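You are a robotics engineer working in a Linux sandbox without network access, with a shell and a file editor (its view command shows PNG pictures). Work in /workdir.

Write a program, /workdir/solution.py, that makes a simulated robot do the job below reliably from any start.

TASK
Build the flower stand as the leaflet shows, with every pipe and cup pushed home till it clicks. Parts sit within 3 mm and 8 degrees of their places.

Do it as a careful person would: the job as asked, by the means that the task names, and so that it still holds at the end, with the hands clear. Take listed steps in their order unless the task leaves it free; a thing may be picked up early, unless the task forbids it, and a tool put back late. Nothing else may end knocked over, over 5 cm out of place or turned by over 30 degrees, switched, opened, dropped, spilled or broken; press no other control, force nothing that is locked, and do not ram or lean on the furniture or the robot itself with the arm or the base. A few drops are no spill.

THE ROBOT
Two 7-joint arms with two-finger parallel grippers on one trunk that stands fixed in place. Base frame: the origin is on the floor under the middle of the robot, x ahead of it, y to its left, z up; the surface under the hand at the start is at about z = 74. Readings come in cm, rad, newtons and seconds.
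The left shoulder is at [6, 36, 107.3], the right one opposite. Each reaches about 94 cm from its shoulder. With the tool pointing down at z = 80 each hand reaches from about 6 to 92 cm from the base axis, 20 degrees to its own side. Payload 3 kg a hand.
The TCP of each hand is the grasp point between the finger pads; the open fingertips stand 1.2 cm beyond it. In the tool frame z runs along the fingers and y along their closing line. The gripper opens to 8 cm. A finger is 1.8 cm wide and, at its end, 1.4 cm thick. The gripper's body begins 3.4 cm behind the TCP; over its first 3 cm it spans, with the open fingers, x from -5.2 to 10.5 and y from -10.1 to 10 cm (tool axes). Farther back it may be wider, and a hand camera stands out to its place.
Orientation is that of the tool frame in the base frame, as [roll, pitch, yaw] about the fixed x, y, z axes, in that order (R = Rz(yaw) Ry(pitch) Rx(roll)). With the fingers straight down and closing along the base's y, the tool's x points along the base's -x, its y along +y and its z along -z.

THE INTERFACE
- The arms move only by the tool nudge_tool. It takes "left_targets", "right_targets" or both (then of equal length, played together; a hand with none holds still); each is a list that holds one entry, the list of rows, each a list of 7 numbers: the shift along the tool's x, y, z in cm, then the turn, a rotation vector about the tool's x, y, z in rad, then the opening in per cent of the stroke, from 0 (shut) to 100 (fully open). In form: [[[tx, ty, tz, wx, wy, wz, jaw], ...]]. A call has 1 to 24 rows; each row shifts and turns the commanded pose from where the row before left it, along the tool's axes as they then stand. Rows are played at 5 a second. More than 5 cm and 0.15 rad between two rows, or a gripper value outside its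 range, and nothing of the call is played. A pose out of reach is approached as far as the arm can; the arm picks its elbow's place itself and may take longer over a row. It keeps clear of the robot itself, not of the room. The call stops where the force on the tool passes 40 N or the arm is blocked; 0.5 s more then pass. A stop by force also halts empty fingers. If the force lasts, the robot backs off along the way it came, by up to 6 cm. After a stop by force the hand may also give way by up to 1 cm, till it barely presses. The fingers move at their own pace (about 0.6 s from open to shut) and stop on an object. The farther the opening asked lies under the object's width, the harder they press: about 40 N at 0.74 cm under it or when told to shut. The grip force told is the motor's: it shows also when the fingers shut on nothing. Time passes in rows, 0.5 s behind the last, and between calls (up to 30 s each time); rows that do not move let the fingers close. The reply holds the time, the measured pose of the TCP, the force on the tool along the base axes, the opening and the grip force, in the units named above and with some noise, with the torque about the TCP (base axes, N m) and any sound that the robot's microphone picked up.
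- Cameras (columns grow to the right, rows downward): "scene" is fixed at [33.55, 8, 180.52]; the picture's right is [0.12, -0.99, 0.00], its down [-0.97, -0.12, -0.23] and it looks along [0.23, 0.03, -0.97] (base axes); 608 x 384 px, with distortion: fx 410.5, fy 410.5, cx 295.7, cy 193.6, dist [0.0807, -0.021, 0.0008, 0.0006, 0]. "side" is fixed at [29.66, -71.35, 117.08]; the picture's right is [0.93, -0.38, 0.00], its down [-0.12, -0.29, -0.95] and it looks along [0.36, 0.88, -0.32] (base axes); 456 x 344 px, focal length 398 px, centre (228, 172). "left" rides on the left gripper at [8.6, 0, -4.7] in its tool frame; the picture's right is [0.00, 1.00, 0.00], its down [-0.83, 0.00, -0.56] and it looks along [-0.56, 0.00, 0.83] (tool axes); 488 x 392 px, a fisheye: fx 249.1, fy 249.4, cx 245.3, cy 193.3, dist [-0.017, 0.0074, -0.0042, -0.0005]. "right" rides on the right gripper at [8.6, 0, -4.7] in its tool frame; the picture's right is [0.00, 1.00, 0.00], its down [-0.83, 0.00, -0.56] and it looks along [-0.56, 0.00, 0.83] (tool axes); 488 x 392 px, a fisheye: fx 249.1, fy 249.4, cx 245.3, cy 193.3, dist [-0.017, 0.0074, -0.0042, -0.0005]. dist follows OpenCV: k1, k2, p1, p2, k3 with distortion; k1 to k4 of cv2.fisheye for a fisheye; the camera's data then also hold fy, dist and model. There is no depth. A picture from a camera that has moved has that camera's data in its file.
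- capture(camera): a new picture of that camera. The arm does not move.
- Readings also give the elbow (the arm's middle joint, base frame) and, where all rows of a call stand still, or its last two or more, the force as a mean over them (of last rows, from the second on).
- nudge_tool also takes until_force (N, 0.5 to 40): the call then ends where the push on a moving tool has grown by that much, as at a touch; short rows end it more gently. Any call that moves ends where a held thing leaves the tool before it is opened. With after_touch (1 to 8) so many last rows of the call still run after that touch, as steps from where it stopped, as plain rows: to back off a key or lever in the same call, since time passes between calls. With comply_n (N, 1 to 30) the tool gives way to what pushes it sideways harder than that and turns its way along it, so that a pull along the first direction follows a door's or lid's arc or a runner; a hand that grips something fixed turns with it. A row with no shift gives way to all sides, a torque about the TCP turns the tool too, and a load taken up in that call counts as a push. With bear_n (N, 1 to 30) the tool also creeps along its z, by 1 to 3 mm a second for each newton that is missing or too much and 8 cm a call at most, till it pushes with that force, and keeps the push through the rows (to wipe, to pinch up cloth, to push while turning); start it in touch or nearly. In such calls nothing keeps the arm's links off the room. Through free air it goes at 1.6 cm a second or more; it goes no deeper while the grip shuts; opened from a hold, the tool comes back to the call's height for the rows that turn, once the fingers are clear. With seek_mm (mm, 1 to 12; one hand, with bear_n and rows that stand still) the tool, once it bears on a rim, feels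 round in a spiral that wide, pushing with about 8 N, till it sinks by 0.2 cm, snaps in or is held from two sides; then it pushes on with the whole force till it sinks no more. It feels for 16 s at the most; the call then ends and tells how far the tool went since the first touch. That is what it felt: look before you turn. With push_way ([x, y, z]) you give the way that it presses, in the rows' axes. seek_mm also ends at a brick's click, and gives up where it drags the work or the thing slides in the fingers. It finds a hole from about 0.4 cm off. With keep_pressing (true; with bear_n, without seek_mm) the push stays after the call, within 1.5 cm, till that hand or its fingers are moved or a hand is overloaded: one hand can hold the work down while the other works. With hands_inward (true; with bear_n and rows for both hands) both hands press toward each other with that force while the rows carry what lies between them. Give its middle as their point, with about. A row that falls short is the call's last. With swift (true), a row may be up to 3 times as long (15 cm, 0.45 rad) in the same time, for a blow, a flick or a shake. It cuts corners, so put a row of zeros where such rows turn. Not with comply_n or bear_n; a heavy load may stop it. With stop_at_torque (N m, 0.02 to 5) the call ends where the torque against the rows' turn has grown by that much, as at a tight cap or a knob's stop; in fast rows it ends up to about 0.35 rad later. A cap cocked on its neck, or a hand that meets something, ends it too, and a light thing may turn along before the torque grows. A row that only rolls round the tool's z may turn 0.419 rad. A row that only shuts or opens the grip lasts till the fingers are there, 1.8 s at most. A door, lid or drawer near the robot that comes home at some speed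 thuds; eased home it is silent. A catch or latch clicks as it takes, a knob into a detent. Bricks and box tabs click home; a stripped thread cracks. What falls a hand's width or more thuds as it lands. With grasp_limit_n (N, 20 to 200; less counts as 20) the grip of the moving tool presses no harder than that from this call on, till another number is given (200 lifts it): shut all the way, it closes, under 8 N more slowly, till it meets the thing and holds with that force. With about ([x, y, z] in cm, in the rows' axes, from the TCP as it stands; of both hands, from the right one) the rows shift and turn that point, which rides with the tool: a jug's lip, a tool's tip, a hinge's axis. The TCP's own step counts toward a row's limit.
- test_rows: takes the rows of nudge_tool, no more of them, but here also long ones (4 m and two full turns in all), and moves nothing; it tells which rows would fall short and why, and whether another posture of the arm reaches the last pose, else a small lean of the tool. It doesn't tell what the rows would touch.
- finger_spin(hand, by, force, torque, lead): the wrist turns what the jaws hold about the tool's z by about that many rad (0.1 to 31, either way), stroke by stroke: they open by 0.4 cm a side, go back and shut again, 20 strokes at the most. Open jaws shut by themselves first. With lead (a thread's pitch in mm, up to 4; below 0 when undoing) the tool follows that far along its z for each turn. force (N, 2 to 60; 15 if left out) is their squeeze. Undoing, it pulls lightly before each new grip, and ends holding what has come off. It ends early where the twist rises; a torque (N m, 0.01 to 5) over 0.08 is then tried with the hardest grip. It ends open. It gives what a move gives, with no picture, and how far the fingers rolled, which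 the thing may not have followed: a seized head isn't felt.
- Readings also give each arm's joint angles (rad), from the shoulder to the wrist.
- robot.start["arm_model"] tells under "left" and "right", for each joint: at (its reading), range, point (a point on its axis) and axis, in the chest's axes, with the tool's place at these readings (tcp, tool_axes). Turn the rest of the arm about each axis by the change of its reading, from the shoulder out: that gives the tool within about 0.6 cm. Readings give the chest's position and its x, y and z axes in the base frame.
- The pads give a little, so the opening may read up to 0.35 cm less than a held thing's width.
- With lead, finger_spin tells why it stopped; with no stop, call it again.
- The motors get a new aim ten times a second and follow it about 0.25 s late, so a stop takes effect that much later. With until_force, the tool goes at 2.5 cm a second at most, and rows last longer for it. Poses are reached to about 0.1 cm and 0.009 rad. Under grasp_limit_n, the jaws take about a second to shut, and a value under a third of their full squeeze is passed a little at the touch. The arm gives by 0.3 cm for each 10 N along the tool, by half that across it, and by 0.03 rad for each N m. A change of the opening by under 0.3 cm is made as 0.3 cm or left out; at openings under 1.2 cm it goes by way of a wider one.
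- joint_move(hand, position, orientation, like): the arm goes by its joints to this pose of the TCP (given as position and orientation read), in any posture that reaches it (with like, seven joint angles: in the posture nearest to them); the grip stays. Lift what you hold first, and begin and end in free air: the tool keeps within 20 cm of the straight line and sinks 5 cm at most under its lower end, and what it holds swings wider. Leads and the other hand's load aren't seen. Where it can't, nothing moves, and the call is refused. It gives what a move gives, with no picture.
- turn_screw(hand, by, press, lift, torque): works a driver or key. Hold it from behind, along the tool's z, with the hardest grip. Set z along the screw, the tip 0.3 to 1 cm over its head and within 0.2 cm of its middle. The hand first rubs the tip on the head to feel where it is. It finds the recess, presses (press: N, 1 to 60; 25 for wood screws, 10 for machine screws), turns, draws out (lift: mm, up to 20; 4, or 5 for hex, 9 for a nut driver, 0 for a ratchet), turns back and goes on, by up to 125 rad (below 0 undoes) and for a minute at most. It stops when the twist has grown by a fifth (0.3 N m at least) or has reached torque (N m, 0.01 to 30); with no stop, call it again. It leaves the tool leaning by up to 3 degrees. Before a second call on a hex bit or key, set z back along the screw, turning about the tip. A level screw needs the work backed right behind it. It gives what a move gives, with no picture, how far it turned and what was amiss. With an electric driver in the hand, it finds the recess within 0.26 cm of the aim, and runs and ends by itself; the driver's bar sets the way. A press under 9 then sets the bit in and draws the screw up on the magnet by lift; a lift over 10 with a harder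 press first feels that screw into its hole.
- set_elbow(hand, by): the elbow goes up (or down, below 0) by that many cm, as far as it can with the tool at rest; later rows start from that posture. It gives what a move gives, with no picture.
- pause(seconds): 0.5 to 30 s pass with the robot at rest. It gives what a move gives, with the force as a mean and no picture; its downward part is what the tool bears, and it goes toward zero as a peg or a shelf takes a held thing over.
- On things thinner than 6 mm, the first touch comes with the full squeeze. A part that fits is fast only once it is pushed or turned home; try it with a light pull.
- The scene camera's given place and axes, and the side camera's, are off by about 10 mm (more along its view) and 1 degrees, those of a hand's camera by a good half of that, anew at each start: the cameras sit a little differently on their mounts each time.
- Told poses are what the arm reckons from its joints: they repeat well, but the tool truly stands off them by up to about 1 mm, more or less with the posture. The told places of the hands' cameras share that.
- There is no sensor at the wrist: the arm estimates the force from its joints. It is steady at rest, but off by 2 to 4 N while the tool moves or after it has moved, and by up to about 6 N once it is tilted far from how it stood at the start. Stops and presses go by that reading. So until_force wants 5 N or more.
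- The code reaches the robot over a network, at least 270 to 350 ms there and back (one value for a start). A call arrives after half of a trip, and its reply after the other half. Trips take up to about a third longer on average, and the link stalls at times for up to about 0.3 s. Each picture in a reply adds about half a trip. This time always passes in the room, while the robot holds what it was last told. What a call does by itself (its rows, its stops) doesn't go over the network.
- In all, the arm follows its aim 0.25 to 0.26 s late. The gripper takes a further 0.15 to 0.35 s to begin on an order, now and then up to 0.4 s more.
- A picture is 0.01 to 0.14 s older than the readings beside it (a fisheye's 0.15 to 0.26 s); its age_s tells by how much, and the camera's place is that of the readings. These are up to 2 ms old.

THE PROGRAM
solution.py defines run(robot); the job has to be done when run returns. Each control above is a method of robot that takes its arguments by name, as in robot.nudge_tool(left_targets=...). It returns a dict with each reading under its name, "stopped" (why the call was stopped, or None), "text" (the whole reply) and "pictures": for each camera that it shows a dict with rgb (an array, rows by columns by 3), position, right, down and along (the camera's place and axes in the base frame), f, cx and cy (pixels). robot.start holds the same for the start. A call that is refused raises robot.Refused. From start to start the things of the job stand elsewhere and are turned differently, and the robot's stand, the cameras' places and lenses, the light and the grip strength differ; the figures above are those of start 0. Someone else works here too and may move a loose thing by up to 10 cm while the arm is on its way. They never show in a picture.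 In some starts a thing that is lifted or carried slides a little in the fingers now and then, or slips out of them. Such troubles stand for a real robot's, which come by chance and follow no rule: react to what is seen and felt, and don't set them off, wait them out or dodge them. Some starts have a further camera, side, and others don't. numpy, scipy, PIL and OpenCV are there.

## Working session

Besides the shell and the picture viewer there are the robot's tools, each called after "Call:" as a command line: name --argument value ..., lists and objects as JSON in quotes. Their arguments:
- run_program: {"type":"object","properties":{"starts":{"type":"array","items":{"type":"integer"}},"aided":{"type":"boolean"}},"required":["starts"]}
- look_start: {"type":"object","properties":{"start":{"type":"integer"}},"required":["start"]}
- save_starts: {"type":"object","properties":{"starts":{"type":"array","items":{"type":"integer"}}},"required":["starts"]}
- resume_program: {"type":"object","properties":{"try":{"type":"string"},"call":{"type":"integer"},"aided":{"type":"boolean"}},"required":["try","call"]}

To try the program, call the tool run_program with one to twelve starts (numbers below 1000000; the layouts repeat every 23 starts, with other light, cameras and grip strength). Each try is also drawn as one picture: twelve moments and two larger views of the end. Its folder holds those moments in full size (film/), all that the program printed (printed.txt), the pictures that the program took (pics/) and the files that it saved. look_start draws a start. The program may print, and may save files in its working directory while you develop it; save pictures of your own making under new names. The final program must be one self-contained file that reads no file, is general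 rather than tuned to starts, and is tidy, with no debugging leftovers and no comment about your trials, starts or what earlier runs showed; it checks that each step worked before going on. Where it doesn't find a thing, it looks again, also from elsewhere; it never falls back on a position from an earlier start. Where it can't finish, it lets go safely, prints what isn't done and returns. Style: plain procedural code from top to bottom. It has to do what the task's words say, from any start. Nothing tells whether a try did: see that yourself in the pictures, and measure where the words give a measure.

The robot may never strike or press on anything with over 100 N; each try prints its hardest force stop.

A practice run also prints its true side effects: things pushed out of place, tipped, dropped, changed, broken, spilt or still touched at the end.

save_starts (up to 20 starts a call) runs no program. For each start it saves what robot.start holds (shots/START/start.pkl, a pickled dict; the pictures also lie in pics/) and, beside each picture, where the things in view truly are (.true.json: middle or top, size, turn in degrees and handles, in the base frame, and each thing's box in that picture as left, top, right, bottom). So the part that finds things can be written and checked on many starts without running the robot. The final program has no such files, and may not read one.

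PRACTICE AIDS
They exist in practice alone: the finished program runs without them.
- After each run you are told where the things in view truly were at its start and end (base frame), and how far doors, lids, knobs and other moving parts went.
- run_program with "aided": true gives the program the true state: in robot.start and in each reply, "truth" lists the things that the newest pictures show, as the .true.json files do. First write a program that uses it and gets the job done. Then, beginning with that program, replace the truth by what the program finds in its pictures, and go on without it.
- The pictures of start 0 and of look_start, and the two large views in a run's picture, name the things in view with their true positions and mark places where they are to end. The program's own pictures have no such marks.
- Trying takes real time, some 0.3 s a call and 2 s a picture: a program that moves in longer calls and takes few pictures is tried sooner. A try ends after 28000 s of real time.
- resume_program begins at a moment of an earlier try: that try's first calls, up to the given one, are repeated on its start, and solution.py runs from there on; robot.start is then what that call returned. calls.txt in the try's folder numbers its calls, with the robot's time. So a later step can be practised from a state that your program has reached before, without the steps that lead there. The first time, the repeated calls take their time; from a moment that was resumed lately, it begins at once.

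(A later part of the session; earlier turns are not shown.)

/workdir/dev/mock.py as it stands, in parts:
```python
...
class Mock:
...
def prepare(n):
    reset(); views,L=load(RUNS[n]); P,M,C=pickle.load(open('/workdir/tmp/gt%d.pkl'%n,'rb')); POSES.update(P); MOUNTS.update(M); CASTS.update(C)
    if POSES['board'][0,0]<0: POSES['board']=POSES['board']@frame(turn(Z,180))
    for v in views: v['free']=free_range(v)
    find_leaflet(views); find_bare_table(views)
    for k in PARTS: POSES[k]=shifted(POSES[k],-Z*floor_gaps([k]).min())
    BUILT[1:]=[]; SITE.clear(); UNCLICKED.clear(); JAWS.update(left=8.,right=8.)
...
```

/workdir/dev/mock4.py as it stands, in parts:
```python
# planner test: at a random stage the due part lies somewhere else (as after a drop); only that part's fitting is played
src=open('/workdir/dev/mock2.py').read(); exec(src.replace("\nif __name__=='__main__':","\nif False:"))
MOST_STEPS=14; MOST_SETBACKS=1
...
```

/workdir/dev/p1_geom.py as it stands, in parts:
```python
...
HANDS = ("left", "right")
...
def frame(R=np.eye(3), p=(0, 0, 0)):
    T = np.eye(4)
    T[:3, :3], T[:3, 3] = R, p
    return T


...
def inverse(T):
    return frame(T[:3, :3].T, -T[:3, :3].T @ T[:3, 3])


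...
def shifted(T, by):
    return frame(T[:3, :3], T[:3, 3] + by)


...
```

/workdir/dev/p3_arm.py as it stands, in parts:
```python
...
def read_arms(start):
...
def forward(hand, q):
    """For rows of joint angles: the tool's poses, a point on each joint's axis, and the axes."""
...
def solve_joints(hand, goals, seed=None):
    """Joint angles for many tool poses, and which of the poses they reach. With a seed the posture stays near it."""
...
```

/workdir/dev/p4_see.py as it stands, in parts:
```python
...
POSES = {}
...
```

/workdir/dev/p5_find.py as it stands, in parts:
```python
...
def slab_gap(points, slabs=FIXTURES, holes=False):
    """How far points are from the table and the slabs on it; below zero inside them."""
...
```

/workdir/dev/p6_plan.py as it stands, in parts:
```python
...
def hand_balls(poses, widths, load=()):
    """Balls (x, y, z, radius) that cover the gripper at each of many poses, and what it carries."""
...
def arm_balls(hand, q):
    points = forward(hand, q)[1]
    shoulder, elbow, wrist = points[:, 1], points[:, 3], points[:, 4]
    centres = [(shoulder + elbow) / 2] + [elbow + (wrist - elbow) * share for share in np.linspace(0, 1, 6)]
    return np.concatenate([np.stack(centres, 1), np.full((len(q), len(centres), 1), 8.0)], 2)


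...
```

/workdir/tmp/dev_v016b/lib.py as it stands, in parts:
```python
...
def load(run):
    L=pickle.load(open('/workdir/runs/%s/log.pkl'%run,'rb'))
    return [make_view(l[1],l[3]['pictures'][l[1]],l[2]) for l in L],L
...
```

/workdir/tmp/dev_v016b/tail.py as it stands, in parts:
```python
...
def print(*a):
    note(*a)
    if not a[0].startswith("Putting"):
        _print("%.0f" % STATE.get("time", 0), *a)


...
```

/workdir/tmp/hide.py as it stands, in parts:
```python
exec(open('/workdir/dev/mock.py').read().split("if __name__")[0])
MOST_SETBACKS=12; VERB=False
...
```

```bash
cd /workdir; sed -n 270,540p dev/p8_job.py
```

```text
def sight_seat(hand, name, views):
    """Measures the held part and the part that is to take it in the same pictures."""
    parent = JOINTS[kind_of(name)][0]
    check_hold(hand, name, views[-1])
    before = seat_of(name)  # DEV
    if support(BUILT, views)[1] > 40:
        share = track(BUILT, views, [0.3, 0.3, 0.3, 3, 3, 3] if "hub" in HELD else [0.4, 0.4, 0.12, 0.3, 0.3, 1.5], ROLLED[:8])
        level_stand(views)
        if parent != "hub":
            fit([([parent], [0.1, 0.1, 0.02, 0.2, 0.2, 0.7])], views, [3, 2, 2, 2])
        note("seat", name, share, support([parent], views), seat_of(name)[:3, 3], seat_of(name)[:3, 3] - before[:3, 3])  # DEV
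        require(share > 0.22, "the stand is not where it was")


def push_home(robot, hand, name, free):
    """Pushes a part that is in its socket, harder each time, till it clicks."""
    way = -seat_of(name)[:3, 2]
    for force in (22, 28, 34):
        if not STATE["clicks"]:
            advance(robot, hand, way, 2.2, 0.1, max(5, force - push_on(hand, way, free)))
            note("push", name, push_on(hand, way, free), STATE["clicks"])  # DEV
    ease_off(robot, hand, way, free)


def leave_in_seat(robot, plan, name):
    """Lets go of a part in its seat, from now on a part of the stand."""
    let_go(robot, plan["hand"], plan["opening"])
    POSES[name] = in_seat(name)
    if "hub" in HELD:
        take_hold(HELD["hub"], [name])
    count_in(name)


def insert(robot, plan, name):
    """Brings the held part to its seat, feels it in, pushes it home and lets go."""
    hand, depth, spin = plan["hand"], JOINTS[kind_of(name)][2], inverse(seat_of(name)) @ plan["goal"]

    def tool_at(out, aside=0 * X):
        return seat_of(name) @ frame(p=out * Z + aside) @ spin @ inverse(POSES[name])

    def still_out():
        return carry(inverse(seat_of(name)), placed(name)[:3, 3])[2]

    def aim(out, aside, step):
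        room = pose_costs(hand, tool_at(0)[None], STATE[hand + "_gripper_width"], obstacles([name]), least=-0.1)[0][0]
        require(np.isfinite(room), "the %s lies badly in the fingers" % name)
        require(not move(robot, hand, tool_at(out, aside), step, 10), "the %s met something on its way in" % name)

    carry_to(robot, hand, shifted(tool_at(depth + 1), 4 * Z))
    views = [look(robot, hand)]
    sight_seat(hand, name, views)
    aim(depth + 1, 0 * X, 0.5)
    STATE["clicks"], enough = 0, 0.55 if name == "fork" else 1.15
    to_camera = unit(carry(inverse(seat_of(name)), carry(tool(hand), MOUNTS[hand][:3, 3])) * [1, 1, 0])
    for aside in np.array(PROBES) @ [to_camera, np.cross(Z, to_camera)]:
        sight_seat(hand, name, views + [look(robot, hand)])
        aim(depth + 0.5, aside, 0.3)
        note("aim", name, carry(inverse(seat_of(name)), placed(name)[:3, 3]), angle(placed(name)[:3, 2], seat_of(name)[:3, 2]))  # DEV
        free = STATE[hand + "_ft_force"]
        for out, step in [(depth - 0.6, 0.11)] + [(out, 0.2) for out in np.arange(0.15, depth - 1, 3.0)[::-1]]:
            if play(robot, hand, rows_through(hand, [tool_at(out, aside)], step, 1), 7):
                break
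        if name == "fork":
            check_hold(hand, name, look(robot, hand))
        note("probe", name, carry(inverse(seat_of(name)), placed(name)[:3, 3]), STATE[hand + "_ft_force"], free)  # DEV
        if still_out() < enough:
            break
        move(robot, hand, shifted(tool(hand), (depth + 1.2 - still_out()) * seat_of(name)[:3, 2]), 0.5)
    require(still_out() < enough, "the %s does not go in" % name)
    del TAKEN_AT[hand]
    if name == "ring":
        advance(robot, hand, -Z, 1.5, 0.12, 6)
    elif name != "fork":
        push_home(robot, hand, name, free)
    leave_in_seat(robot, plan, name)


def press(robot, name):
    """Takes a part that stands loose in its socket anew, the fork by its middle and lined up with the legs, and pushes it home."""
    hold, bracing, pose = "fork collar" if name == "fork" else kind_of(name), "right" if name in LEGS else None, placed(name)
    plan = cheapest(best_plan(hand, name, picks_of(hand, hold, pose, obstacles(arm=bracing)), [pose], obstacles([name], bracing), [])
                    for hand in HANDS if hand != bracing)
    require(plan, "the %s cannot be taken in its socket" % name)
    hand = plan["hand"]
    if pick(robot, plan, [name]):
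        pose, free = placed(name), STATE[hand + "_ft_force"]
        bar = pose[:3, 0] @ placed("hub")[:3, :3]
        askew = (math.degrees(math.atan2(bar[1], bar[0])) + 45) % 90 - 45
        note("askew", askew)  # DEV
        if name == "fork" and abs(askew) > 0.8:
            move(robot, hand, pose @ frame(turn(Z, -askew)) @ inverse(POSES[name]), 0.3)
        push_home(robot, hand, name, free)
        leave_in_seat(robot, plan, name)
        require(not UNCLICKED, "the %s did not click" % name)


def shove(robot, plan, name):
    """Pushes a part a little way with shut fingers, just clear of what is under them, then looks where it has come to lie."""
    hand = plan["hand"]
    hover_over(robot, plan, [name], 4.0)
    set_jaws(robot, hand, 0)
    start, free = POSES[name] @ plan["grip"], STATE[hand + "_ft_force"]
    play(robot, hand, rows_through(hand, [shifted(start, 4 * Z), shifted(start, -0.1 * Z)], 0.3, 0.04) + still(hand), 6)
    lift(robot, hand, 0.15 + 0.03 * max(push_on(hand, -Z, free), 0))
    advance(robot, hand, plan["way"], plan["distance"] + 0.4, 0.2, 12)
    lift(robot, hand)
    survey(robot)


def slide_stand(robot, plan):
    """Draws the stand along the board, then looks how everything lies."""
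    hand = plan["hand"]
    if pick(robot, plan, body_of("hub")):
        play(robot, hand, rows_through(hand, [step @ tool(hand) for step in plan["way"]], 0.3, 0.03) + still(hand), 15)
        let_go(robot, hand, plan["opening"])
        survey(robot)


def put_aside(robot, names):
    """Moves what overhangs these parts, else one of them, else what hems them in, out of the way to where it is easy to take."""
    tree = cKDTree(skin_of(names))
    others = [name for name in loose_parts() + (BUILT if len(BUILT) == 1 else []) if name not in names]
    gaps = {name: tree.query(skin_of([name])[::5])[0].min() for name in others}
    over = [part for name in names for part in lying_over(name)]
    for name in dict.fromkeys(over + names + sorted((name for name in others if gaps[name] < 5), key=gaps.get)):
        plan = plan_parking(name, [] if name in names else names)
        if plan:
            print("Putting the %s aside." % name)
            if pick(robot, plan, [name]):
                put_down(robot, plan, name)
            return
    plan = plan_shove(names[0])
    if plan:
        print("Pushing the %s into the open." % names[0])
        shove(robot, plan, names[0])
    else:
        plan = plan_sliding(names[0])
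        require(plan, "the %s cannot be taken" % names[0])
        print("Sliding the stand away from the %s." % names[0])
        slide_stand(robot, plan)


def clear_view(robot, name):
    """Once looking again has not shown a part, puts aside one that may hide it, another one each time."""
    screens = [part for part in SEARCH_ORDER if part in loose_parts() and part not in LEGS]
    MISSED.append(name)
    if screens and MISSED.count(name) > 1:
        put_aside(robot, [screens[(MISSED.count(name) - 2) % len(screens)]])


def turn_to_site():
    """How many degrees the hub has to turn for its next socket to face the left hand."""
    now, wanted = placed("hub")[:3, 0], SITE["pose"][:3, 0]
    return math.degrees(math.atan2(np.cross(now, wanted)[2], now @ wanted))


def bring_hub(robot):
    """Sets the hub, with whatever is built on it, down at the site."""
    goals = [SITE["pose"] @ frame(turn(Z, spin)) for spin in ((0, -90, 90, 180) if len(BUILT) == 1 else (0, -45, -90))]
    plan = cheapest(best_plan(hand, "hub", picks_of(hand, "hub", POSES["hub"], obstacles()), goals, obstacles(BUILT), sweep(HOVER * Z))
                    for hand in HANDS)
    if plan is None:
        require(len(BUILT) == 1, "the stand cannot be brought back")
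        put_aside(robot, ["hub"])
    elif pick(robot, plan, body_of("hub")):
        put_down(robot, plan, "hub")


def fit_leg(robot, name):
    """The right hand turns the next free socket toward the left hand and backs the hub while that one pushes a leg in."""
    if len(BUILT) == 1:
        POSES["hub"] = POSES["hub"] @ frame(turn(Z, 90 * round(turn_to_site() / 90)))
    brace = best_plan("right", "hub", picks_of("right", "hub side", POSES["hub"], obstacles()), [shifted(SITE["pose"], RAISED * Z)],
                      obstacles(BUILT), sweep(HOVER * Z))
    require(brace, "the hub cannot be held")
    if not pick(robot, brace, body_of("hub")):
        return
    start, degrees = shifted(placed("hub"), RAISED * Z), turn_to_site()
    way = [frame(turn(Z, degrees * t) @ start[:3, :3], start[:3, 3] + t * (SITE["pose"] - start)[:3, 3] * [1, 1, 0])
           for t in np.linspace(0, 1, 20)]
    play(robot, "right", rows_through("right", [pose @ inverse(POSES["hub"]) for pose in way], 0.6, 0.08) + still("right"))
    if name in UNCLICKED:
        press(robot, name)
    else:
        plan = plan_fitting(name)
        require(plan, "the left hand cannot bring a leg to the hub")
        if pick(robot, plan, [name]):
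            insert(robot, plan, name)
    move(robot, "right", shifted(tool("right"), Z * (start[2, 3] - RAISED - placed("hub")[2, 3])), 0.2)
    let_go(robot, "right", brace["opening"])


def next_step(robot):
    """Does the next thing that the leaflet asks for, or the next thing needed to make room for it."""
    name = unfinished()[0]
    if name not in POSES:
        clear_view(robot, name)
    require(name in POSES, "the %s is not in sight" % name)
    if name in LEGS:
        blocking = [part for part in loose_parts() if in_the_way(part)]
        if blocking:
            put_aside(robot, sorted(blocking, key=lambda part: -skin_of([part])[:, 2].max()))
        elif math.dist(POSES["hub"][:3, 3], SITE["pose"][:3, 3]) > 2.5 or len(BUILT) > 1 and not -20 < turn_to_site() < 110:
            bring_hub(robot)
        elif not UNCLICKED and (lying_over(name) or np.isinf(could_fit(name, POSES[name]))):
            put_aside(robot, [name])
        else:
            fit_leg(robot, name)
    elif UNCLICKED:
        press(robot, name)
    else:
        plan = None if lying_over(name) else plan_fitting(name)
        if plan is None:
            put_aside(robot, [name])
        elif pick(robot, plan, [name]):
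            insert(robot, plan, name)


def free_hands(robot):
    """Puts what a hand still holds back where it came from, or else straight down, and lifts the hands clear."""
    for hand in HANDS:
        if load_of(hand):
            play(robot, hand, still(hand) * 3)
        if STATE[hand + "_gripper_width"] < 1.0:
            release(hand)
        elif hand in TAKEN_AT:
            goal = shifted(TAKEN_AT.pop(hand), HOVER * Z)
            lift(robot, hand, 3)
            travel(robot, hand, goal)
        if load_of(hand):
            advance(robot, hand, -Z, tool(hand)[2, 3] - TABLE, 0.25, 6)
        if tool(hand)[2, 3] < 100 or load_of(hand):
            let_go(robot, hand, max(JAWS[hand], STATE[hand + "_gripper_width"] + (1.0 if JAWS[hand] == 0 else 0)))


def unfinished():
    return UNCLICKED + [name for name in PARTS if name not in BUILT]


def run(robot):
    """Builds step by step. After a setback it frees the hands and surveys the table anew; it always ends with the hands clear."""
    read_arms(robot.start)
    STATE.update(robot.start, clicks=0, setbacks=0)
    lost = True
    for step in itertools.count():
        try:
            if lost and STATE["setbacks"]:
                free_hands(robot)
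            if not unfinished() or STATE["setbacks"] > MOST_SETBACKS or step > MOST_STEPS:
                for hand in HANDS:
                    park(robot, hand)
                break
            if lost:
                survey(robot)
                lost = False
            else:
                next_step(robot)
        except Exception as trouble:
            type(trouble) is RuntimeError or print(traceback.format_exc()[-700:])  # DEV
            print("Setback: %s." % trouble)
            STATE["setbacks"] += 1
            lost = True
            if STATE["setbacks"] > MOST_SETBACKS + 3:
                break
    print("Not done: %s." % ", ".join(unfinished()) if unfinished() else "The flower stand is built.")
```

```bash
cd /workdir; sed -n 630,665p runs/023_start354/calls.txt | cut -c1-220; ls runs/023_start354/pics | grep -E '^(63|64|65)'; cat dev/p5_find.py | sed -n '/^def find_leaflet/,/^def /p'; grep -n "leaflet" dev/p*.py
```

```text
630 1214.8 s nudge_tool
631 1216.5 s nudge_tool
632 1218.5 s nudge_tool
633 1219.4 s test_rows
634 1224.2 s nudge_tool
635 1224.7 s test_rows
636 1230.0 s nudge_tool
637 1230.3 s capture
638 1233.7 s nudge_tool
639 1235.0 s nudge_tool
640 1237.1 s nudge_tool
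641 1237.9 s test_rows
642 1241.9 s nudge_tool
643 1242.3 s capture
644 1242.9 s test_rows
645 1245.9 s nudge_tool
646 1246.3 s capture
647 1246.9 s test_rows
648 1249.0 s nudge_tool
649 1249.4 s capture
650 1250.0 s test_rows
651 1252.2 s nudge_tool
652 1252.6 s capture
653 1253.2 s test_rows
654 1255.3 s nudge_tool
655 1255.7 s capture
656 1256.3 s test_rows
657 1258.6 s nudge_tool
658 1259.0 s capture
659 1259.6 s test_rows
660 1261.9 s nudge_tool
661 1262.3 s test_rows
662 1264.5 s nudge_tool
663 1265.0 s capture
664 1265.6 s test_rows
665 1267.8 s nudge_tool
632_left.json
632_left.png
635_left.json
635_left.png
638_left.json
638_left.png
641_left.json
641_left.png
644_left.json
644_left.png
647_left.json
647_left.png
651_left.json
651_left.png
653_left.json
653_left.png
def find_leaflet(views):
    """Finds the leaflet as the steep plane that holds most features, so that the arms can keep off it."""
    points = stereo_points(views)
    points, sheet = points[slab_gap(points) > 2.5], []
    for a, b, c in RANDOM.choice(points, (500, 3)) if len(points) else []:
        normal = unit(np.cross(b - a, c - a))
        inliers = points[np.abs((points - a) @ normal) < 0.5]
        if 0.2 < abs(normal[2]) < 0.85 and len(inliers) > len(sheet):
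            sheet = inliers
    if len(sheet) > 30:
        middle = sheet.mean(0)
        normal = np.linalg.svd(sheet - middle, full_matrices=False)[2][2]
        normal *= np.sign(normal[2])
        side = unit(np.cross(normal, Z))
        up = np.cross(side, normal)
        middle += side * np.percentile((sheet - middle) @ side, [1.5, 98.5]).mean() + up * (17 - (middle[2] - TABLE) / up[2])
        POSES["leaflet"] = frame(np.column_stack([up, side, normal]), middle - 0.4 * normal)


def find_bare_table(views):
dev/p1_geom.py:1:"""Builds the flower stand in the leaflet's order: four legs into the hub, the upright, the ring over it,
dev/p2_shapes.py:131:    "leaflet": slab_shape((35, 47, 1.0)),
dev/p2_shapes.py:164:FIXTURES = ["board", "block", "rest", "leaflet"]
dev/p5_find.py:166:    apart = ramp(min(gap, slab_gap(skin_of(names), ["leaflet"]).min()), -1.0, -0.4) * (not overlaps(names))
dev/p5_find.py:308:def find_leaflet(views):
dev/p5_find.py:309:    """Finds the leaflet as the steep plane that holds most features, so that the arms can keep off it."""
dev/p5_find.py:324:        POSES["leaflet"] = frame(np.column_stack([up, side, normal]), middle - 0.4 * normal)
dev/p6_plan.py:356:            and slab_gap(skin, ["rest", "leaflet"]).min() > skin[:, 2].min() - TABLE - 0.1
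dev/p8_job.py:110:    if "leaflet" not in POSES:
dev/p8_job.py:111:        find_leaflet(earlier + views)
dev/p8_job.py:114:        calibrate(views, [name for name in POSES if name != "leaflet"], [3, 2, 2, 2])
dev/p8_job.py:463:    """Does the next thing that the leaflet asks for, or the next thing needed to make room for it."""
```

View /workdir/runs/023_start354/film/10_1511s.png

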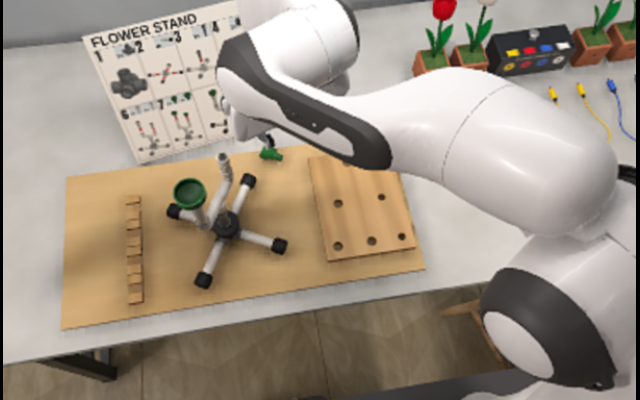

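```bash
cd /workdir; cat runs/023_start354/pics/932_right.json; echo; python3 - <<'E'
import json,glob,os,re
fs=sorted(glob.glob('runs/023_start354/pics/*.json'),key=lambda f:int(os.path.basename(f).split('_')[0]))
print(len(fs))
for f in fs:
    n=int(os.path.basename(f).split('_')[0])
    if 560<n<760:
        d=json.load(open(f)); print(os.path.basename(f),[round(x,1) for x in d['position']],[round(x,2) for x in d['along']])
E
grep -c capture runs/023_start354/calls.txt; cat dev/mock.py | head -120; cat shots/9/pics/000_scene.true.json | python3 -c "
import json,sys
d=json.load(sys.stdin)
for t in (d if isinstance(d,list) else d.get('things',d)):
    print(t)" | cut -c1-250
```

```text
{"position": [33.32, -12.17, 116.42], "right": [-0.4295, 0.903, -0.002], "down": [0.8482, 0.4042, 0.3422], "along": [0.3098, 0.1453, -0.9396], "f": 249.1, "cx": 245.3, "cy": 193.3, "fy": 249.4, "dist": [-0.017, 0.0074, -0.0042, -0.0005], "model": "fisheye", "age_s": 0.165}
269
563_right.json [54.5, -6.6, 113.0] [0.32, 0.12, -0.94]
566_right.json [53.8, -22.2, 113.1] [0.34, 0.06, -0.94]
569_right.json [36.0, -23.2, 113.1] [0.33, 0.09, -0.94]
572_right.json [35.7, -38.0, 113.2] [0.34, -0.02, -0.94]
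575_right.json [53.7, -38.1, 113.0] [0.34, -0.01, -0.94]
580_left.json [34.9, 42.4, 114.8] [0.34, 0.05, -0.94]
583_left.json [52.8, 43.1, 114.7] [0.35, 0.03, -0.94]
587_left.json [52.9, 27.9, 114.8] [0.34, -0.04, -0.94]
590_left.json [34.9, 28.6, 114.8] [0.34, -0.05, -0.94]
593_left.json [35.9, 15.0, 114.8] [0.32, -0.13, -0.94]
596_left.json [53.4, 13.6, 114.8] [0.34, -0.1, -0.94]
599_left.json [49.0, -4.0, 89.6] [-0.01, -0.56, -0.83]
611_right.json [34.8, -7.9, 113.1] [0.3, 0.16, -0.94]
614_right.json [52.1, -6.4, 113.0] [0.32, 0.13, -0.94]
618_right.json [51.4, -21.9, 113.0] [0.34, 0.07, -0.94]
621_right.json [33.7, -22.9, 113.1] [0.33, 0.09, -0.94]
624_right.json [33.2, -37.6, 113.1] [0.35, -0.01, -0.94]
627_right.json [51.3, -37.8, 112.9] [0.34, -0.01, -0.94]
632_left.json [32.4, 42.7, 114.8] [0.34, 0.05, -0.94]
635_left.json [50.5, 43.2, 114.7] [0.34, 0.03, -0.94]
638_left.json [50.4, 28.5, 114.8] [0.34, -0.04, -0.94]
641_left.json [32.6, 29.1, 114.7] [0.34, -0.05, -0.94]
644_left.json [33.6, 15.5, 114.7] [0.32, -0.13, -0.94]
647_left.json [51.1, 14.2, 114.7] [0.33, -0.1, -0.94]
651_left.json [54.9, -10.3, 91.5] [-0.17, 0.04, -0.98]
653_left.json [54.8, -10.2, 84.3] [-0.17, 0.04, -0.98]
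660_left.json [66.3, 9.3, 100.0] [-0.89, -0.45, 0.07]
662_left.json [66.3, 9.5, 95.7] [-0.88, -0.47, 0.08]
671_left.json [55.1, 40.2, 88.9] [-0.4, -0.65, -0.65]
673_left.json [54.9, 40.2, 82.1] [-0.38, -0.66, -0.65]
678_left.json [53.8, 19.4, 114.5] [-0.38, -0.66, -0.65]
680_left.json [53.7, 19.3, 110.3] [-0.37, -0.67, -0.65]
692_right.json [68.2, -9.0, 90.8] [0.19, 0.32, -0.93]
698_right.json [29.7, -12.2, 116.3] [0.3, 0.16, -0.94]
701_right.json [46.8, -10.4, 116.3] [0.33, 0.12, -0.94]
704_right.json [46.2, -25.5, 116.4] [0.33, 0.06, -0.94]
707_right.json [28.4, -26.6, 116.2] [0.34, 0.07, -0.94]
710_right.json [28.2, -40.3, 116.3] [0.34, -0.04, -0.94]
713_right.json [46.1, -40.9, 116.2] [0.34, -0.03, -0.94]
718_left.json [27.1, 39.5, 117.9] [0.35, 0.03, -0.94]
721_left.json [45.1, 40.0, 117.8] [0.34, 0.01, -0.94]
724_left.json [45.5, 25.5, 117.9] [0.34, -0.05, -0.94]
727_left.json [27.6, 26.8, 117.9] [0.34, -0.08, -0.94]
730_left.json [29.1, 13.2, 118.0] [0.3, -0.16, -0.94]
733_left.json [46.2, 11.6, 117.9] [0.32, -0.12, -0.94]
739_right.json [68.3, -9.0, 90.8] [0.18, 0.33, -0.93]
745_right.json [32.0, -11.9, 116.4] [0.3, 0.15, -0.94]
748_right.json [49.2, -10.2, 116.3] [0.33, 0.11, -0.94]
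751_right.json [48.5, -25.3, 116.3] [0.34, 0.05, -0.94]
754_right.json [30.7, -26.3, 116.2] [0.34, 0.08, -0.94]
757_right.json [30.5, -40.3, 116.3] [0.34, -0.04, -0.94]
265
# kinematic stand-in for the robot: checks plans and logic on the true layouts, without pictures
exec(open('/workdir/dev/lib.py').read())
cv2.setNumThreads(1)
MOST_SETBACKS=2
def note(*a): pass
class Mock:
    class Refused(Exception): pass
    def __init__(s,n):
        s.start=pickle.load(open('/workdir/shots/%d/start.pkl'%n,'rb')); read_arms(s.start); s.t=0; s.calls=0; s.edge={}; s.worst=9
        s.q={h:np.array(s.start[h+'_joint angles']) for h in HANDS}; s.T={h:tool_pose(s.start,h) for h in HANDS}; s.w={h:8. for h in HANDS}
    def reply(s,stopped=None,text=''):
        r=dict(stopped=stopped,text=text,time=s.t)
        for h in HANDS: r.update({h+'_position':s.T[h][:3,3].copy(),h+'_orientation':Rotation.from_matrix(s.T[h][:3,:3]).as_euler('xyz'),h+'_joint angles':s.q[h],h+'_gripper_width':s.w[h],h+'_ft_force':[0,0,0]})
        return r
    def nudge_tool(s,until_force=None,**kw):
        (k,(rows,)),=kw.items(); h=k[:-8]; assert len(rows)<=24; s.calls+=1; s.t+=.85
        for r in rows:
            assert np.linalg.norm(r[:3])<=5 and np.linalg.norm(r[3:6])<=.15 and 0<=r[6]<=100,r
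            s.t+=max(.2,np.linalg.norm(r[:3])/2.5 if until_force else 0)
            s.T[h]=s.T[h]@twist(np.array(r[:6])); q,ok=solve_joints(h,s.T[h][None],s.q[h]); s.q[h]=q[0]
            if load_of(h) and JAWS[h]==0: s.edge.setdefault((load_of(h)[0],len(SUM)),[]).append((carry(inverse(POSES['board']),carry(s.T[h]@POSES[load_of(h)[0]],middle_of(load_of(h)[0])))[0]+17.5,s.T[h][2,3]))
            if not ok[0]: print('   !! out of reach',h,s.T[h][:3,3],q[0])
            s.w[h]=r[6]*.08 if r[6]>0 else s.width[h]
            if (until_force==5 or until_force==6 and len(rows)==13) and np.linalg.norm(r[:3])>0: return s.reply('as was asked') 
            if until_force and until_force>15: return s.reply('as was asked','heard: snap')
        return s.reply()
    def test_rows(s,**kw):
        (k,(rows,)),=kw.items(); assert len(rows)<=24; s.t+=.35; return dict(text='ok')
def look(robot,hand): robot.t+=1; return None
def confirm(names,views): pass
def check_hold(*a): pass
def support(*a): return 1,100
def sight_seat(*a): pass
_pick=pick
def pick(robot,plan,names):
    robot.width=dict(getattr(robot,'width',{}),**{plan['hand']:plan['width']-.12}); P=placed(names[0])@plan['grip']; G=plan['goal']@plan['grip']
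    if VERB: print('  %3.0fs %-11s %s cost %.1f open %.1f  pick %s tilt %.0f  goal %s tilt %.0f'%(robot.t,names[0],plan['hand'][0],plan['cost'],plan['opening']-plan['width'],P[:3,3].round(0),angle(P[:3,2],-Z),G[:3,3].round(0),angle(G[:3,2],-Z)))
    SUM.append('%s%s%.1f'%(names[0][:2],'.' if plan['hand']=='left' else ':',plan['cost']) if names[0] not in LEGS[1:] and not (names[0]=='hub' and len(BUILT)>1) else ''); return _pick(robot,plan,names)
_put=put_down
def put_down(robot,plan,name): _put(robot,plan,name); POSES[name]=plan['goal']; SUM.append('>')
_shove=shove
def shove(robot,plan,name): robot.width=dict(getattr(robot,'width',{}),**{plan['hand']:0}); _shove(robot,plan,name); POSES[name]=shifted(POSES[name],plan['distance']*plan['way']); SUM.append('shove %s %.1f %.1f'%(plan['way'],plan['distance'],plan['cost']))
def survey(robot):
    if not SITE: choose_site(); SUM.append('site %s %.0f |'%((SITE['pose'][:2,3]-POSES['board'][:2,3]).round(0),angle(SITE['pose'][:3,0],X)))
def prepare(n):
    reset(); views,L=load(RUNS[n]); P,M,C=pickle.load(open('/workdir/tmp/gt%d.pkl'%n,'rb')); POSES.update(P); MOUNTS.update(M); CASTS.update(C)
    if POSES['board'][0,0]<0: POSES['board']=POSES['board']@frame(turn(Z,180))
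    for v in views: v['free']=free_range(v)
    find_leaflet(views); find_bare_table(views)
    for k in PARTS: POSES[k]=shifted(POSES[k],-Z*floor_gaps([k]).min())
    BUILT[1:]=[]; SITE.clear(); UNCLICKED.clear(); JAWS.update(left=8.,right=8.)
if __name__=='__main__':
  VERB='-v' in sys.argv
  for n in [int(a) for a in sys.argv[1:] if a.isdigit()]:
    prepare(n); SUM=[]; t0=time.time(); m=Mock(n); _print=print
    if not VERB: print=lambda *a: SUM.append('[%s]'%a[0]) if not a[0].startswith(('Putting','The fl')) else None
    run(m); print=_print
    SUM.append('\n     edge: '+'; '.join('%s from %.0f to %.0f least %.0f at6 %.0f top %.0f'%(k[0],e[0][0],e[-1][0],min(x for x,z in e),([x for x,z in e if z>e[0][1]+4]+[99])[0],max(z for x,z in e)) for k,e in m.edge.items() if min(x for x,z in e)<6))
    print(n,'cpu %.0f robot %.0f calls %d'%(time.time()-t0,m.t,m.calls),' '.join(x for x in SUM if x),flush=True)
def draw(fn,extra=()):
    im=np.full((560,900,3),255,np.uint8); c=POSES['board'][:3,3]
    def px(P): return np.int32(np.stack([450-(P[:,1]-c[1])*6.5,300-(P[:,0]-c[0])*6.5],1))
    if BARE:
        g=np.argwhere(BARE['room']>2)*.5+BARE['low']
        for u in px(g): cv2.circle(im,tuple(u),2,(235,235,235),-1)
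    for k in POSES:
        P=carry(placed(k),shape_of(k)['skin']); col=(0,120,200) if k in FIXTURES else (200,0,0) if k in BUILT else (0,0,0) if k not in HELD else (0,0,255)
        for u in px(P): cv2.circle(im,tuple(u),1,col,-1)
        if k not in BUILT and k not in LEGS: cv2.putText(im,k,tuple(px(P.mean(0)[None])[0]+[15,0]),0,.4,(0,120,0),1)
    cv2.imwrite(fn,im); return im
{'name': 'five-way pipe hub', 'centre': [43.8, -6.1, 77.7], 'size': [7.2, 7.2, 5.6], 'yaw': -71.0, 'tilt': 0, 'foot_top_z': [74.9, 80.5], 'box': [269, 207, 298, 235]}
{'name': 'iron ring weight', 'centre': [60.3, 15.5, 75.9], 'size': [5.8, 5.8, 2.0], 'yaw': -40.0, 'tilt': 0, 'foot_top_z': [74.9, 76.9], 'box': [164, 192, 189, 216]}
{'name': 'stand leg', 'centre': [44.0, 31.6, 76.6], 'size': [3.4, 3.4, 11.8], 'yaw': 0.0, 'tilt': 90, 'foot_top_z': [74.6, 78.6], 'box': [110, 278, 165, 313]}
{'name': 'stand leg', 'centre': [50.2, 31.6, 76.6], 'size': [3.4, 3.4, 11.8], 'yaw': 0.0, 'tilt': 90, 'foot_top_z': [74.6, 78.6], 'box': [101, 255, 155, 288]}
{'name': 'stand leg', 'centre': [56.4, 31.6, 76.6], 'size': [3.4, 3.4, 11.8], 'yaw': 0.0, 'tilt': 90, 'foot_top_z': [74.6, 78.6], 'box': [92, 232, 145, 265]}
{'name': 'stand leg', 'centre': [62.6, 31.6, 76.6], 'size': [3.4, 3.4, 11.8], 'yaw': 0.0, 'tilt': 90, 'foot_top_z': [74.6, 78.6], 'box': [97, 211, 136, 239]}
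{'name': 'grey upright pipe', 'centre': [40.9, -36.1, 75.6], 'size': [2.7, 2.7, 9.3], 'yaw': 21.0, 'tilt': 94, 'foot_top_z': [73.6, 77.6], 'box': [383, 161, 404, 196]}
{'name': 'pipe fork', 'centre': [66.0, -20.9, 78.9], 'size': [13.5, 2.7, 8.0], 'yaw': -90.0, 'tilt': 0, 'foot_top_z': [74.9, 82.9], 'box': [270, 100, 319, 133]}
{'name': 'long thick riser', 'centre': [61.3, -35.6, 75.2], 'size': [2.7, 2.7, 9.8], 'yaw': -95.0, 'tilt': 87, 'foot_top_z': [73.1, 77.4], 'box': [340, 100, 362, 136]}
{'name': 'short thin riser', 'centre': [51.2, -10.5, 75.9], 'size': [2.3, 2.3, 6.6], 'yaw': 68.0, 'tilt': 85, 'foot_top_z': [74.3, 77.6], 'box': [277, 178, 296, 202]}
{'name': 'wide flower cup', 'centre': [60.6, -37.8, 76.6], 'size': [5.2, 4.9, 5.2], 'yaw': -150.0, 'tilt': 0, 'foot_top_z': [74.0, 79.2], 'box': [351, 100, 371, 122]}
{'name': 'narrow flower cup', 'centre': [57.2, -9.7, 76.4], 'size': [4.0, 3.8, 5.2], 'yaw': 81.0, 'tilt': 72, 'foot_top_z': [73.8, 79.0], 'box': [262, 158, 279, 181]}
{'name': 'drilled wooden block', 'centre': [56.0, -22.0, 75.7], 'size': [19.6, 25.6, 1.6], 'yaw': -90.0, 'tilt': 0, 'foot_top_z': [74.9, 76.5], 'box': [261, 100, 375, 214]}
{'name': 'red lead', 'centre': [66.7, -49.5, 74.3], 'corners': [[61.8, -45.0, 74.2], [62.2, -54.2, 74.2], [75.4, -53.1, 74.7], [75.4, -45.9, 74.7]], 'top_z': 74.7}
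{'name': 'notched wooden rest', 'centre': [53.3, 28.2, 75.6], 'size': [3.0, 24.6, 1.5], 'yaw': -90.0, 'tilt': 0, 'foot_top_z': [74.9, 76.4], 'box': [114, 206, 166, 303]}
{'name': 'flower stand leaflet', 'centre': [87.7, 8.2, 87.3], 'size': [42.0, 19.3, 26.5], 'yaw': -80.0, 'tilt': 0, 'foot_top_z': [74.0, 100.5], 'box': [68, -5, 248, 176]}
```

```bash
cd /workdir; export OMP_NUM_THREADS=1; cat > tmp/d354.py <<'E'
import sys
sys.argv=['x']
exec(open('/workdir/dev/mock.py').read().replace("if __name__=='__main__':","if False:"))
import json
prepare(9); m=Mock(9)
np.set_printoptions(precision=2,suppress=True,linewidth=150)
print('leaflet',POSES['leaflet'][:3,3],POSES['leaflet'][:3,0],POSES['leaflet'][:3,2])
for n in (692,739):
    d=json.load(open('/workdir/runs/023_start354/pics/%d_right.json'%n))
    C=frame(Rotation.from_matrix(np.array([d['right'],d['down'],d['along']]).T).as_matrix(),d['position'])
    N=frame(np.array([[0,1,0],[-.828,0,-.561],[-.561,0,.828]]).T,[8.6,0,-4.72])
    T=C@inverse(N); print(T)
    for dz in (0,-3,-5,-7):
        G=shifted(T,dz*Z); q,ok=solve_joints('right',G[None]); pts=forward('right',q)[1][0]
        ab=arm_balls('right',q)[0]; hb=hand_balls(G[None],5.)[0]
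        print(dz,q[0],ok,'elbow',pts[3],'wrist',pts[4],pts[5],pts[6])
        print('   arm gap',slab_gap(ab[:,:3],['leaflet'])-ab[:,3],'hand',(slab_gap(hb[:,:3],['leaflet'])-hb[:,3]).min())
E
python3 tmp/d354.py; cat runs/023_start354/../023_start354/*.txt | grep -i -E "leaflet" | head
```

```text
leaflet [86.2   9.59 88.65] [0.48 0.09 0.87] [-0.86 -0.17  0.49]
[[-0.49 -0.86 -0.11 71.98]
 [-0.84  0.5  -0.18 -2.62]
 [ 0.21 -0.   -0.98 84.3 ]
 [ 0.    0.    0.    1.  ]]
0 [ 0.51  1.02 -0.03  1.04 -0.09  1.27 -0.51] [ True] elbow [ 33.33 -20.87 116.79] wrist [ 66.69  -3.08 106.16] [ 66.69  -3.08 106.16] [73.05 -0.77 94.07]
   arm gap [30.04 34.79 32.67 30.54 28.41 26.23 18.88] hand 5.58907584189342
-3 [ 0.51  1.07 -0.03  1.03 -0.09  1.23 -0.51] [ True] elbow [ 33.71 -20.66 115.23] wrist [ 66.71  -3.11 103.16] [ 66.71  -3.11 103.16] [73.05 -0.77 91.07]
   arm gap [29.26 33.23 30.82 28.4  25.99 23.58 17.41] hand 4.128624020146573
-5 [ 0.51  1.11 -0.03  1.01 -0.09  1.21 -0.51] [ True] elbow [ 33.95 -20.54 114.04] wrist [ 66.72  -3.12 101.16] [ 66.72  -3.12 101.16] [73.05 -0.77 89.07]
   arm gap [28.67 32.04 29.47 26.89 24.32 21.74 16.43] hand 3.1549894723153407
-7 [ 0.51  1.15 -0.04  0.99 -0.08  1.19 -0.51] [ True] elbow [ 34.17 -20.42 112.74] wrist [66.72 -3.14 99.17] [66.72 -3.14 99.17] [73.05 -0.77 87.07]
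   arm gap [28.01 30.74 28.02 25.31 22.6  19.88 15.46] hand 1.9575607799128563
[[-0.47 -0.87 -0.1  71.89]
 [-0.86  0.48 -0.18 -2.5 ]
 [ 0.2   0.   -0.98 84.41]
 [ 0.    0.    0.    1.  ]]
0 [ 0.52  1.01 -0.03  1.06 -0.09  1.25 -0.53] [ True] elbow [ 33.2  -20.89 117.19] wrist [ 66.46  -3.11 106.23] [ 66.46  -3.11 106.23] [72.9  -0.71 94.2 ]
   arm gap [30.24 35.19 33.   30.8  28.61 26.42 19.12] hand 5.619098178971827
-3 [ 0.52  1.06 -0.03  1.05 -0.09  1.21 -0.53] [ True] elbow [ 33.59 -20.67 115.64] wrist [ 66.48  -3.14 103.23] [ 66.48  -3.14 103.23] [72.9  -0.71 91.2 ]
   arm gap [29.46 33.64 31.16 28.67 26.19 23.71 17.65] hand 4.158646357224983
-5 [ 0.52  1.09 -0.03  1.03 -0.08  1.19 -0.53] [ True] elbow [ 33.85 -20.54 114.47] wrist [ 66.48  -3.15 101.23] [ 66.48  -3.15 101.23] [72.9  -0.71 89.2 ]
   arm gap [28.88 32.47 29.82 27.17 24.53 21.88 16.67] hand 3.185011809393751
-7 [ 0.52  1.13 -0.04  1.01 -0.08  1.17 -0.53] [ True] elbow [ 34.08 -20.42 113.18] wrist [66.49 -3.16 99.23] [66.49 -3.16 99.23] [72.9  -0.71 87.2 ]
   arm gap [28.23 31.18 28.39 25.6  22.81 20.02 15.69] hand 2.065199791978901
```

View /workdir/runs/023_start354/pics/692_right.png

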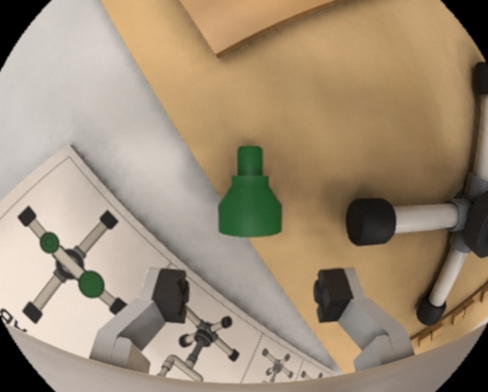

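```bash
cd /workdir; export OMP_NUM_THREADS=1; sed -n 1,80p dev/p1_geom.py | grep -n "^def " ; grep -n "^def " dev/p4_see.py; sed -n '/^def project/,/^def /p' dev/p4_see.py; sed -n '/^def make_view/,/^def /p' dev/p4_see.py; python3 - <<'E'
import pickle,numpy as np
s=pickle.load(open('/workdir/shots/0/start.pkl','rb'))
np.set_printoptions(precision=2,suppress=True)
for h in ('left','right'):
    m=s['arm_model'][h]
    print(h,np.array(m['at'])); print(np.c_[np.array(m['point']),np.array(m['axis'])])
print({k:{a:b for a,b in v.items() if a!='rgb'} for k,v in s['pictures'].items() if k in('scene','side')})
E
```

```text
25:def unit(v):
29:def frame(R=np.eye(3), p=(0, 0, 0)):
35:def turn(axis, degrees):
39:def down(yaw, pitch=0):
43:def rotvec(R):
47:def twist(v):
51:def inverse(T):
55:def carry(T, points):
59:def shifted(T, by):
63:def align(a, b):
69:def angle(a, b):
73:def near(a, b, distance, degrees):
77:def turned_about(point, R):
15:def pose_in(view, name):
20:def camera_of(view):
24:def project(view, points):
33:def sample(image, pixels, how=cv2.INTER_LINEAR):
38:def free_range(view):
52:def outline(shape, eye):
71:def hidden(shape, points, eye):
86:def visible_edges(view, name, screens=POSES):
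102:def find_edges(view, points, normals, reach):
121:def fit(bodies, views, reaches, mount=FIXED):
157:def all_round(good, normals):
163:def support(names, views):
178:def track(names, views, spread, nudges=()):
195:def make_view(hand, picture, readings):
def project(view, points):
    local, lens = carry(inverse(camera_of(view)), points), view["lens"]
    r = np.hypot(local[..., 0], local[..., 1]) + 1e-9
    t = np.minimum(np.arctan2(r, local[..., 2]), 1.5)
    k, tt = lens["dist"], t * t
    s = t * (1 + tt * (k[0] + tt * (k[1] + tt * (k[2] + tt * k[3])))) / r
    return np.stack([lens["cx"] + lens["f"] * s * local[..., 0], lens["cy"] + lens["fy"] * s * local[..., 1]], -1).astype(np.float32)


def sample(image, pixels, how=cv2.INTER_LINEAR):
def make_view(hand, picture, readings):
    image = cv2.GaussianBlur(picture["rgb"].astype(np.float32), (0, 0), 0.6)
    grain = np.median(np.linalg.norm(image[40:250, 82:412] - image[40:250, 80:410], axis=2))
    view = dict(hand=hand, lens=picture, image=image, grain=max(grain, 2.0),
                tools={h: tool_pose(readings, h) for h in HANDS}, widths={h: readings[h + "_gripper_width"] for h in HANDS})
    view["free"] = free_range(view)
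    return view
left [ 0.03 -0.3   0.01  2.54  0.01  0.9   0.04]
[[ 6.   36.    0.    0.    0.   -1.  ]
 [ 6.   36.    0.    0.03  1.    0.  ]
 [-3.44 36.29 30.15  0.3  -0.01 -0.95]
 [ 4.42 35.96 32.62  0.04  1.    0.  ]
 [39.66 34.59 15.33 -0.78  0.03  0.62]
 [39.66 34.59 15.33  0.04  1.   -0.  ]
 [48.47 34.25  4.64 -0.    0.    1.  ]]
right [ 0.32  0.07  0.08  2.05 -0.01  1.03  0.41]
[[  6.   -36.     0.     0.     0.     1.  ]
 [  6.   -36.     0.    -0.31   0.95   0.  ]
 [  7.98 -35.35  31.53   0.06   0.02   1.  ]
 [ 15.55 -32.12  30.99  -0.39   0.92   0.01]
 [ 49.69 -17.48  18.23   0.79   0.34  -0.52]
 [ 49.69 -17.48  18.23  -0.4    0.92  -0.  ]
 [ 57.77 -14.     7.53  -0.    -0.    -1.  ]]
{'scene': {'position': array([ 33.55,   8.  , 180.52]), 'right': array([ 0.12, -0.99,  0.  ]), 'down': array([-0.97, -0.12, -0.23]), 'along': array([ 0.23,  0.03, -0.97]), 'f': 410.5, 'cx': 295.7, 'cy': 193.6, 'fy': 410.5, 'dist': array([ 0.08, -0.02,  0.  ,  0.  ,  0.  ]), 'model': 'radial', 'age_s': 0.071}, 'side': {'position': array([ 29.66, -71.35, 117.08]), 'right': array([ 0.93, -0.38,  0.  ]), 'down': array([-0.12, -0.29, -0.95]), 'along': array([ 0.36,  0.88, -0.32]), 'f': 398.5, 'cx': 228.0, 'cy': 172.0, 'age_s': 0.106}}
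```

```bash
cd /workdir; export OMP_NUM_THREADS=1; cat > tmp/armpic.py <<'E'
import sys
exec(open('/workdir/dev/lib.py').read())
ims=[]
for n in (0,3):
  s=pickle.load(open('/workdir/shots/%d/start.pkl'%n,'rb')); read_arms(s)
  for cam in ('scene','side'):
    if cam not in s['pictures']: continue
    p=s['pictures'][cam]; im=cv2.resize(p['rgb'][:,:,::-1].copy(),None,fx=1.6,fy=1.6)
    R=np.array([p['right'],p['down'],p['along']])
    for h in HANDS:
        q=np.array([s[h+'_joint angles']]); T,pts,ax=forward(h,q); pts=pts[0]; ax=ax[0]
        for c,r,col in [(pts[4],6,(0,0,255)),(pts[4]+7*ax[5],6,(0,255,0)),(pts[4]-7*ax[5],6,(255,0,0))]:
            l=R@(c-p['position'])
            if l[2]<5: continue
            u=np.array([p['cx'],p['cy']])+p['f']*l[:2]/l[2]
            cv2.circle(im,tuple(np.int32(u*1.6)),int(1.6*p['f']*r/l[2]),col,1)
    ims.append(cv2.copyMakeBorder(im,0,620-im.shape[0],0,980-im.shape[1],0))
while len(ims)%2: ims.append(ims[0]*0)
cv2.imwrite('/workdir/tmp/a.png',np.vstack([np.hstack(ims[i:i+2]) for i in range(0,len(ims),2)]))
E
python3 tmp/armpic.py
```

```text
(no output)
```

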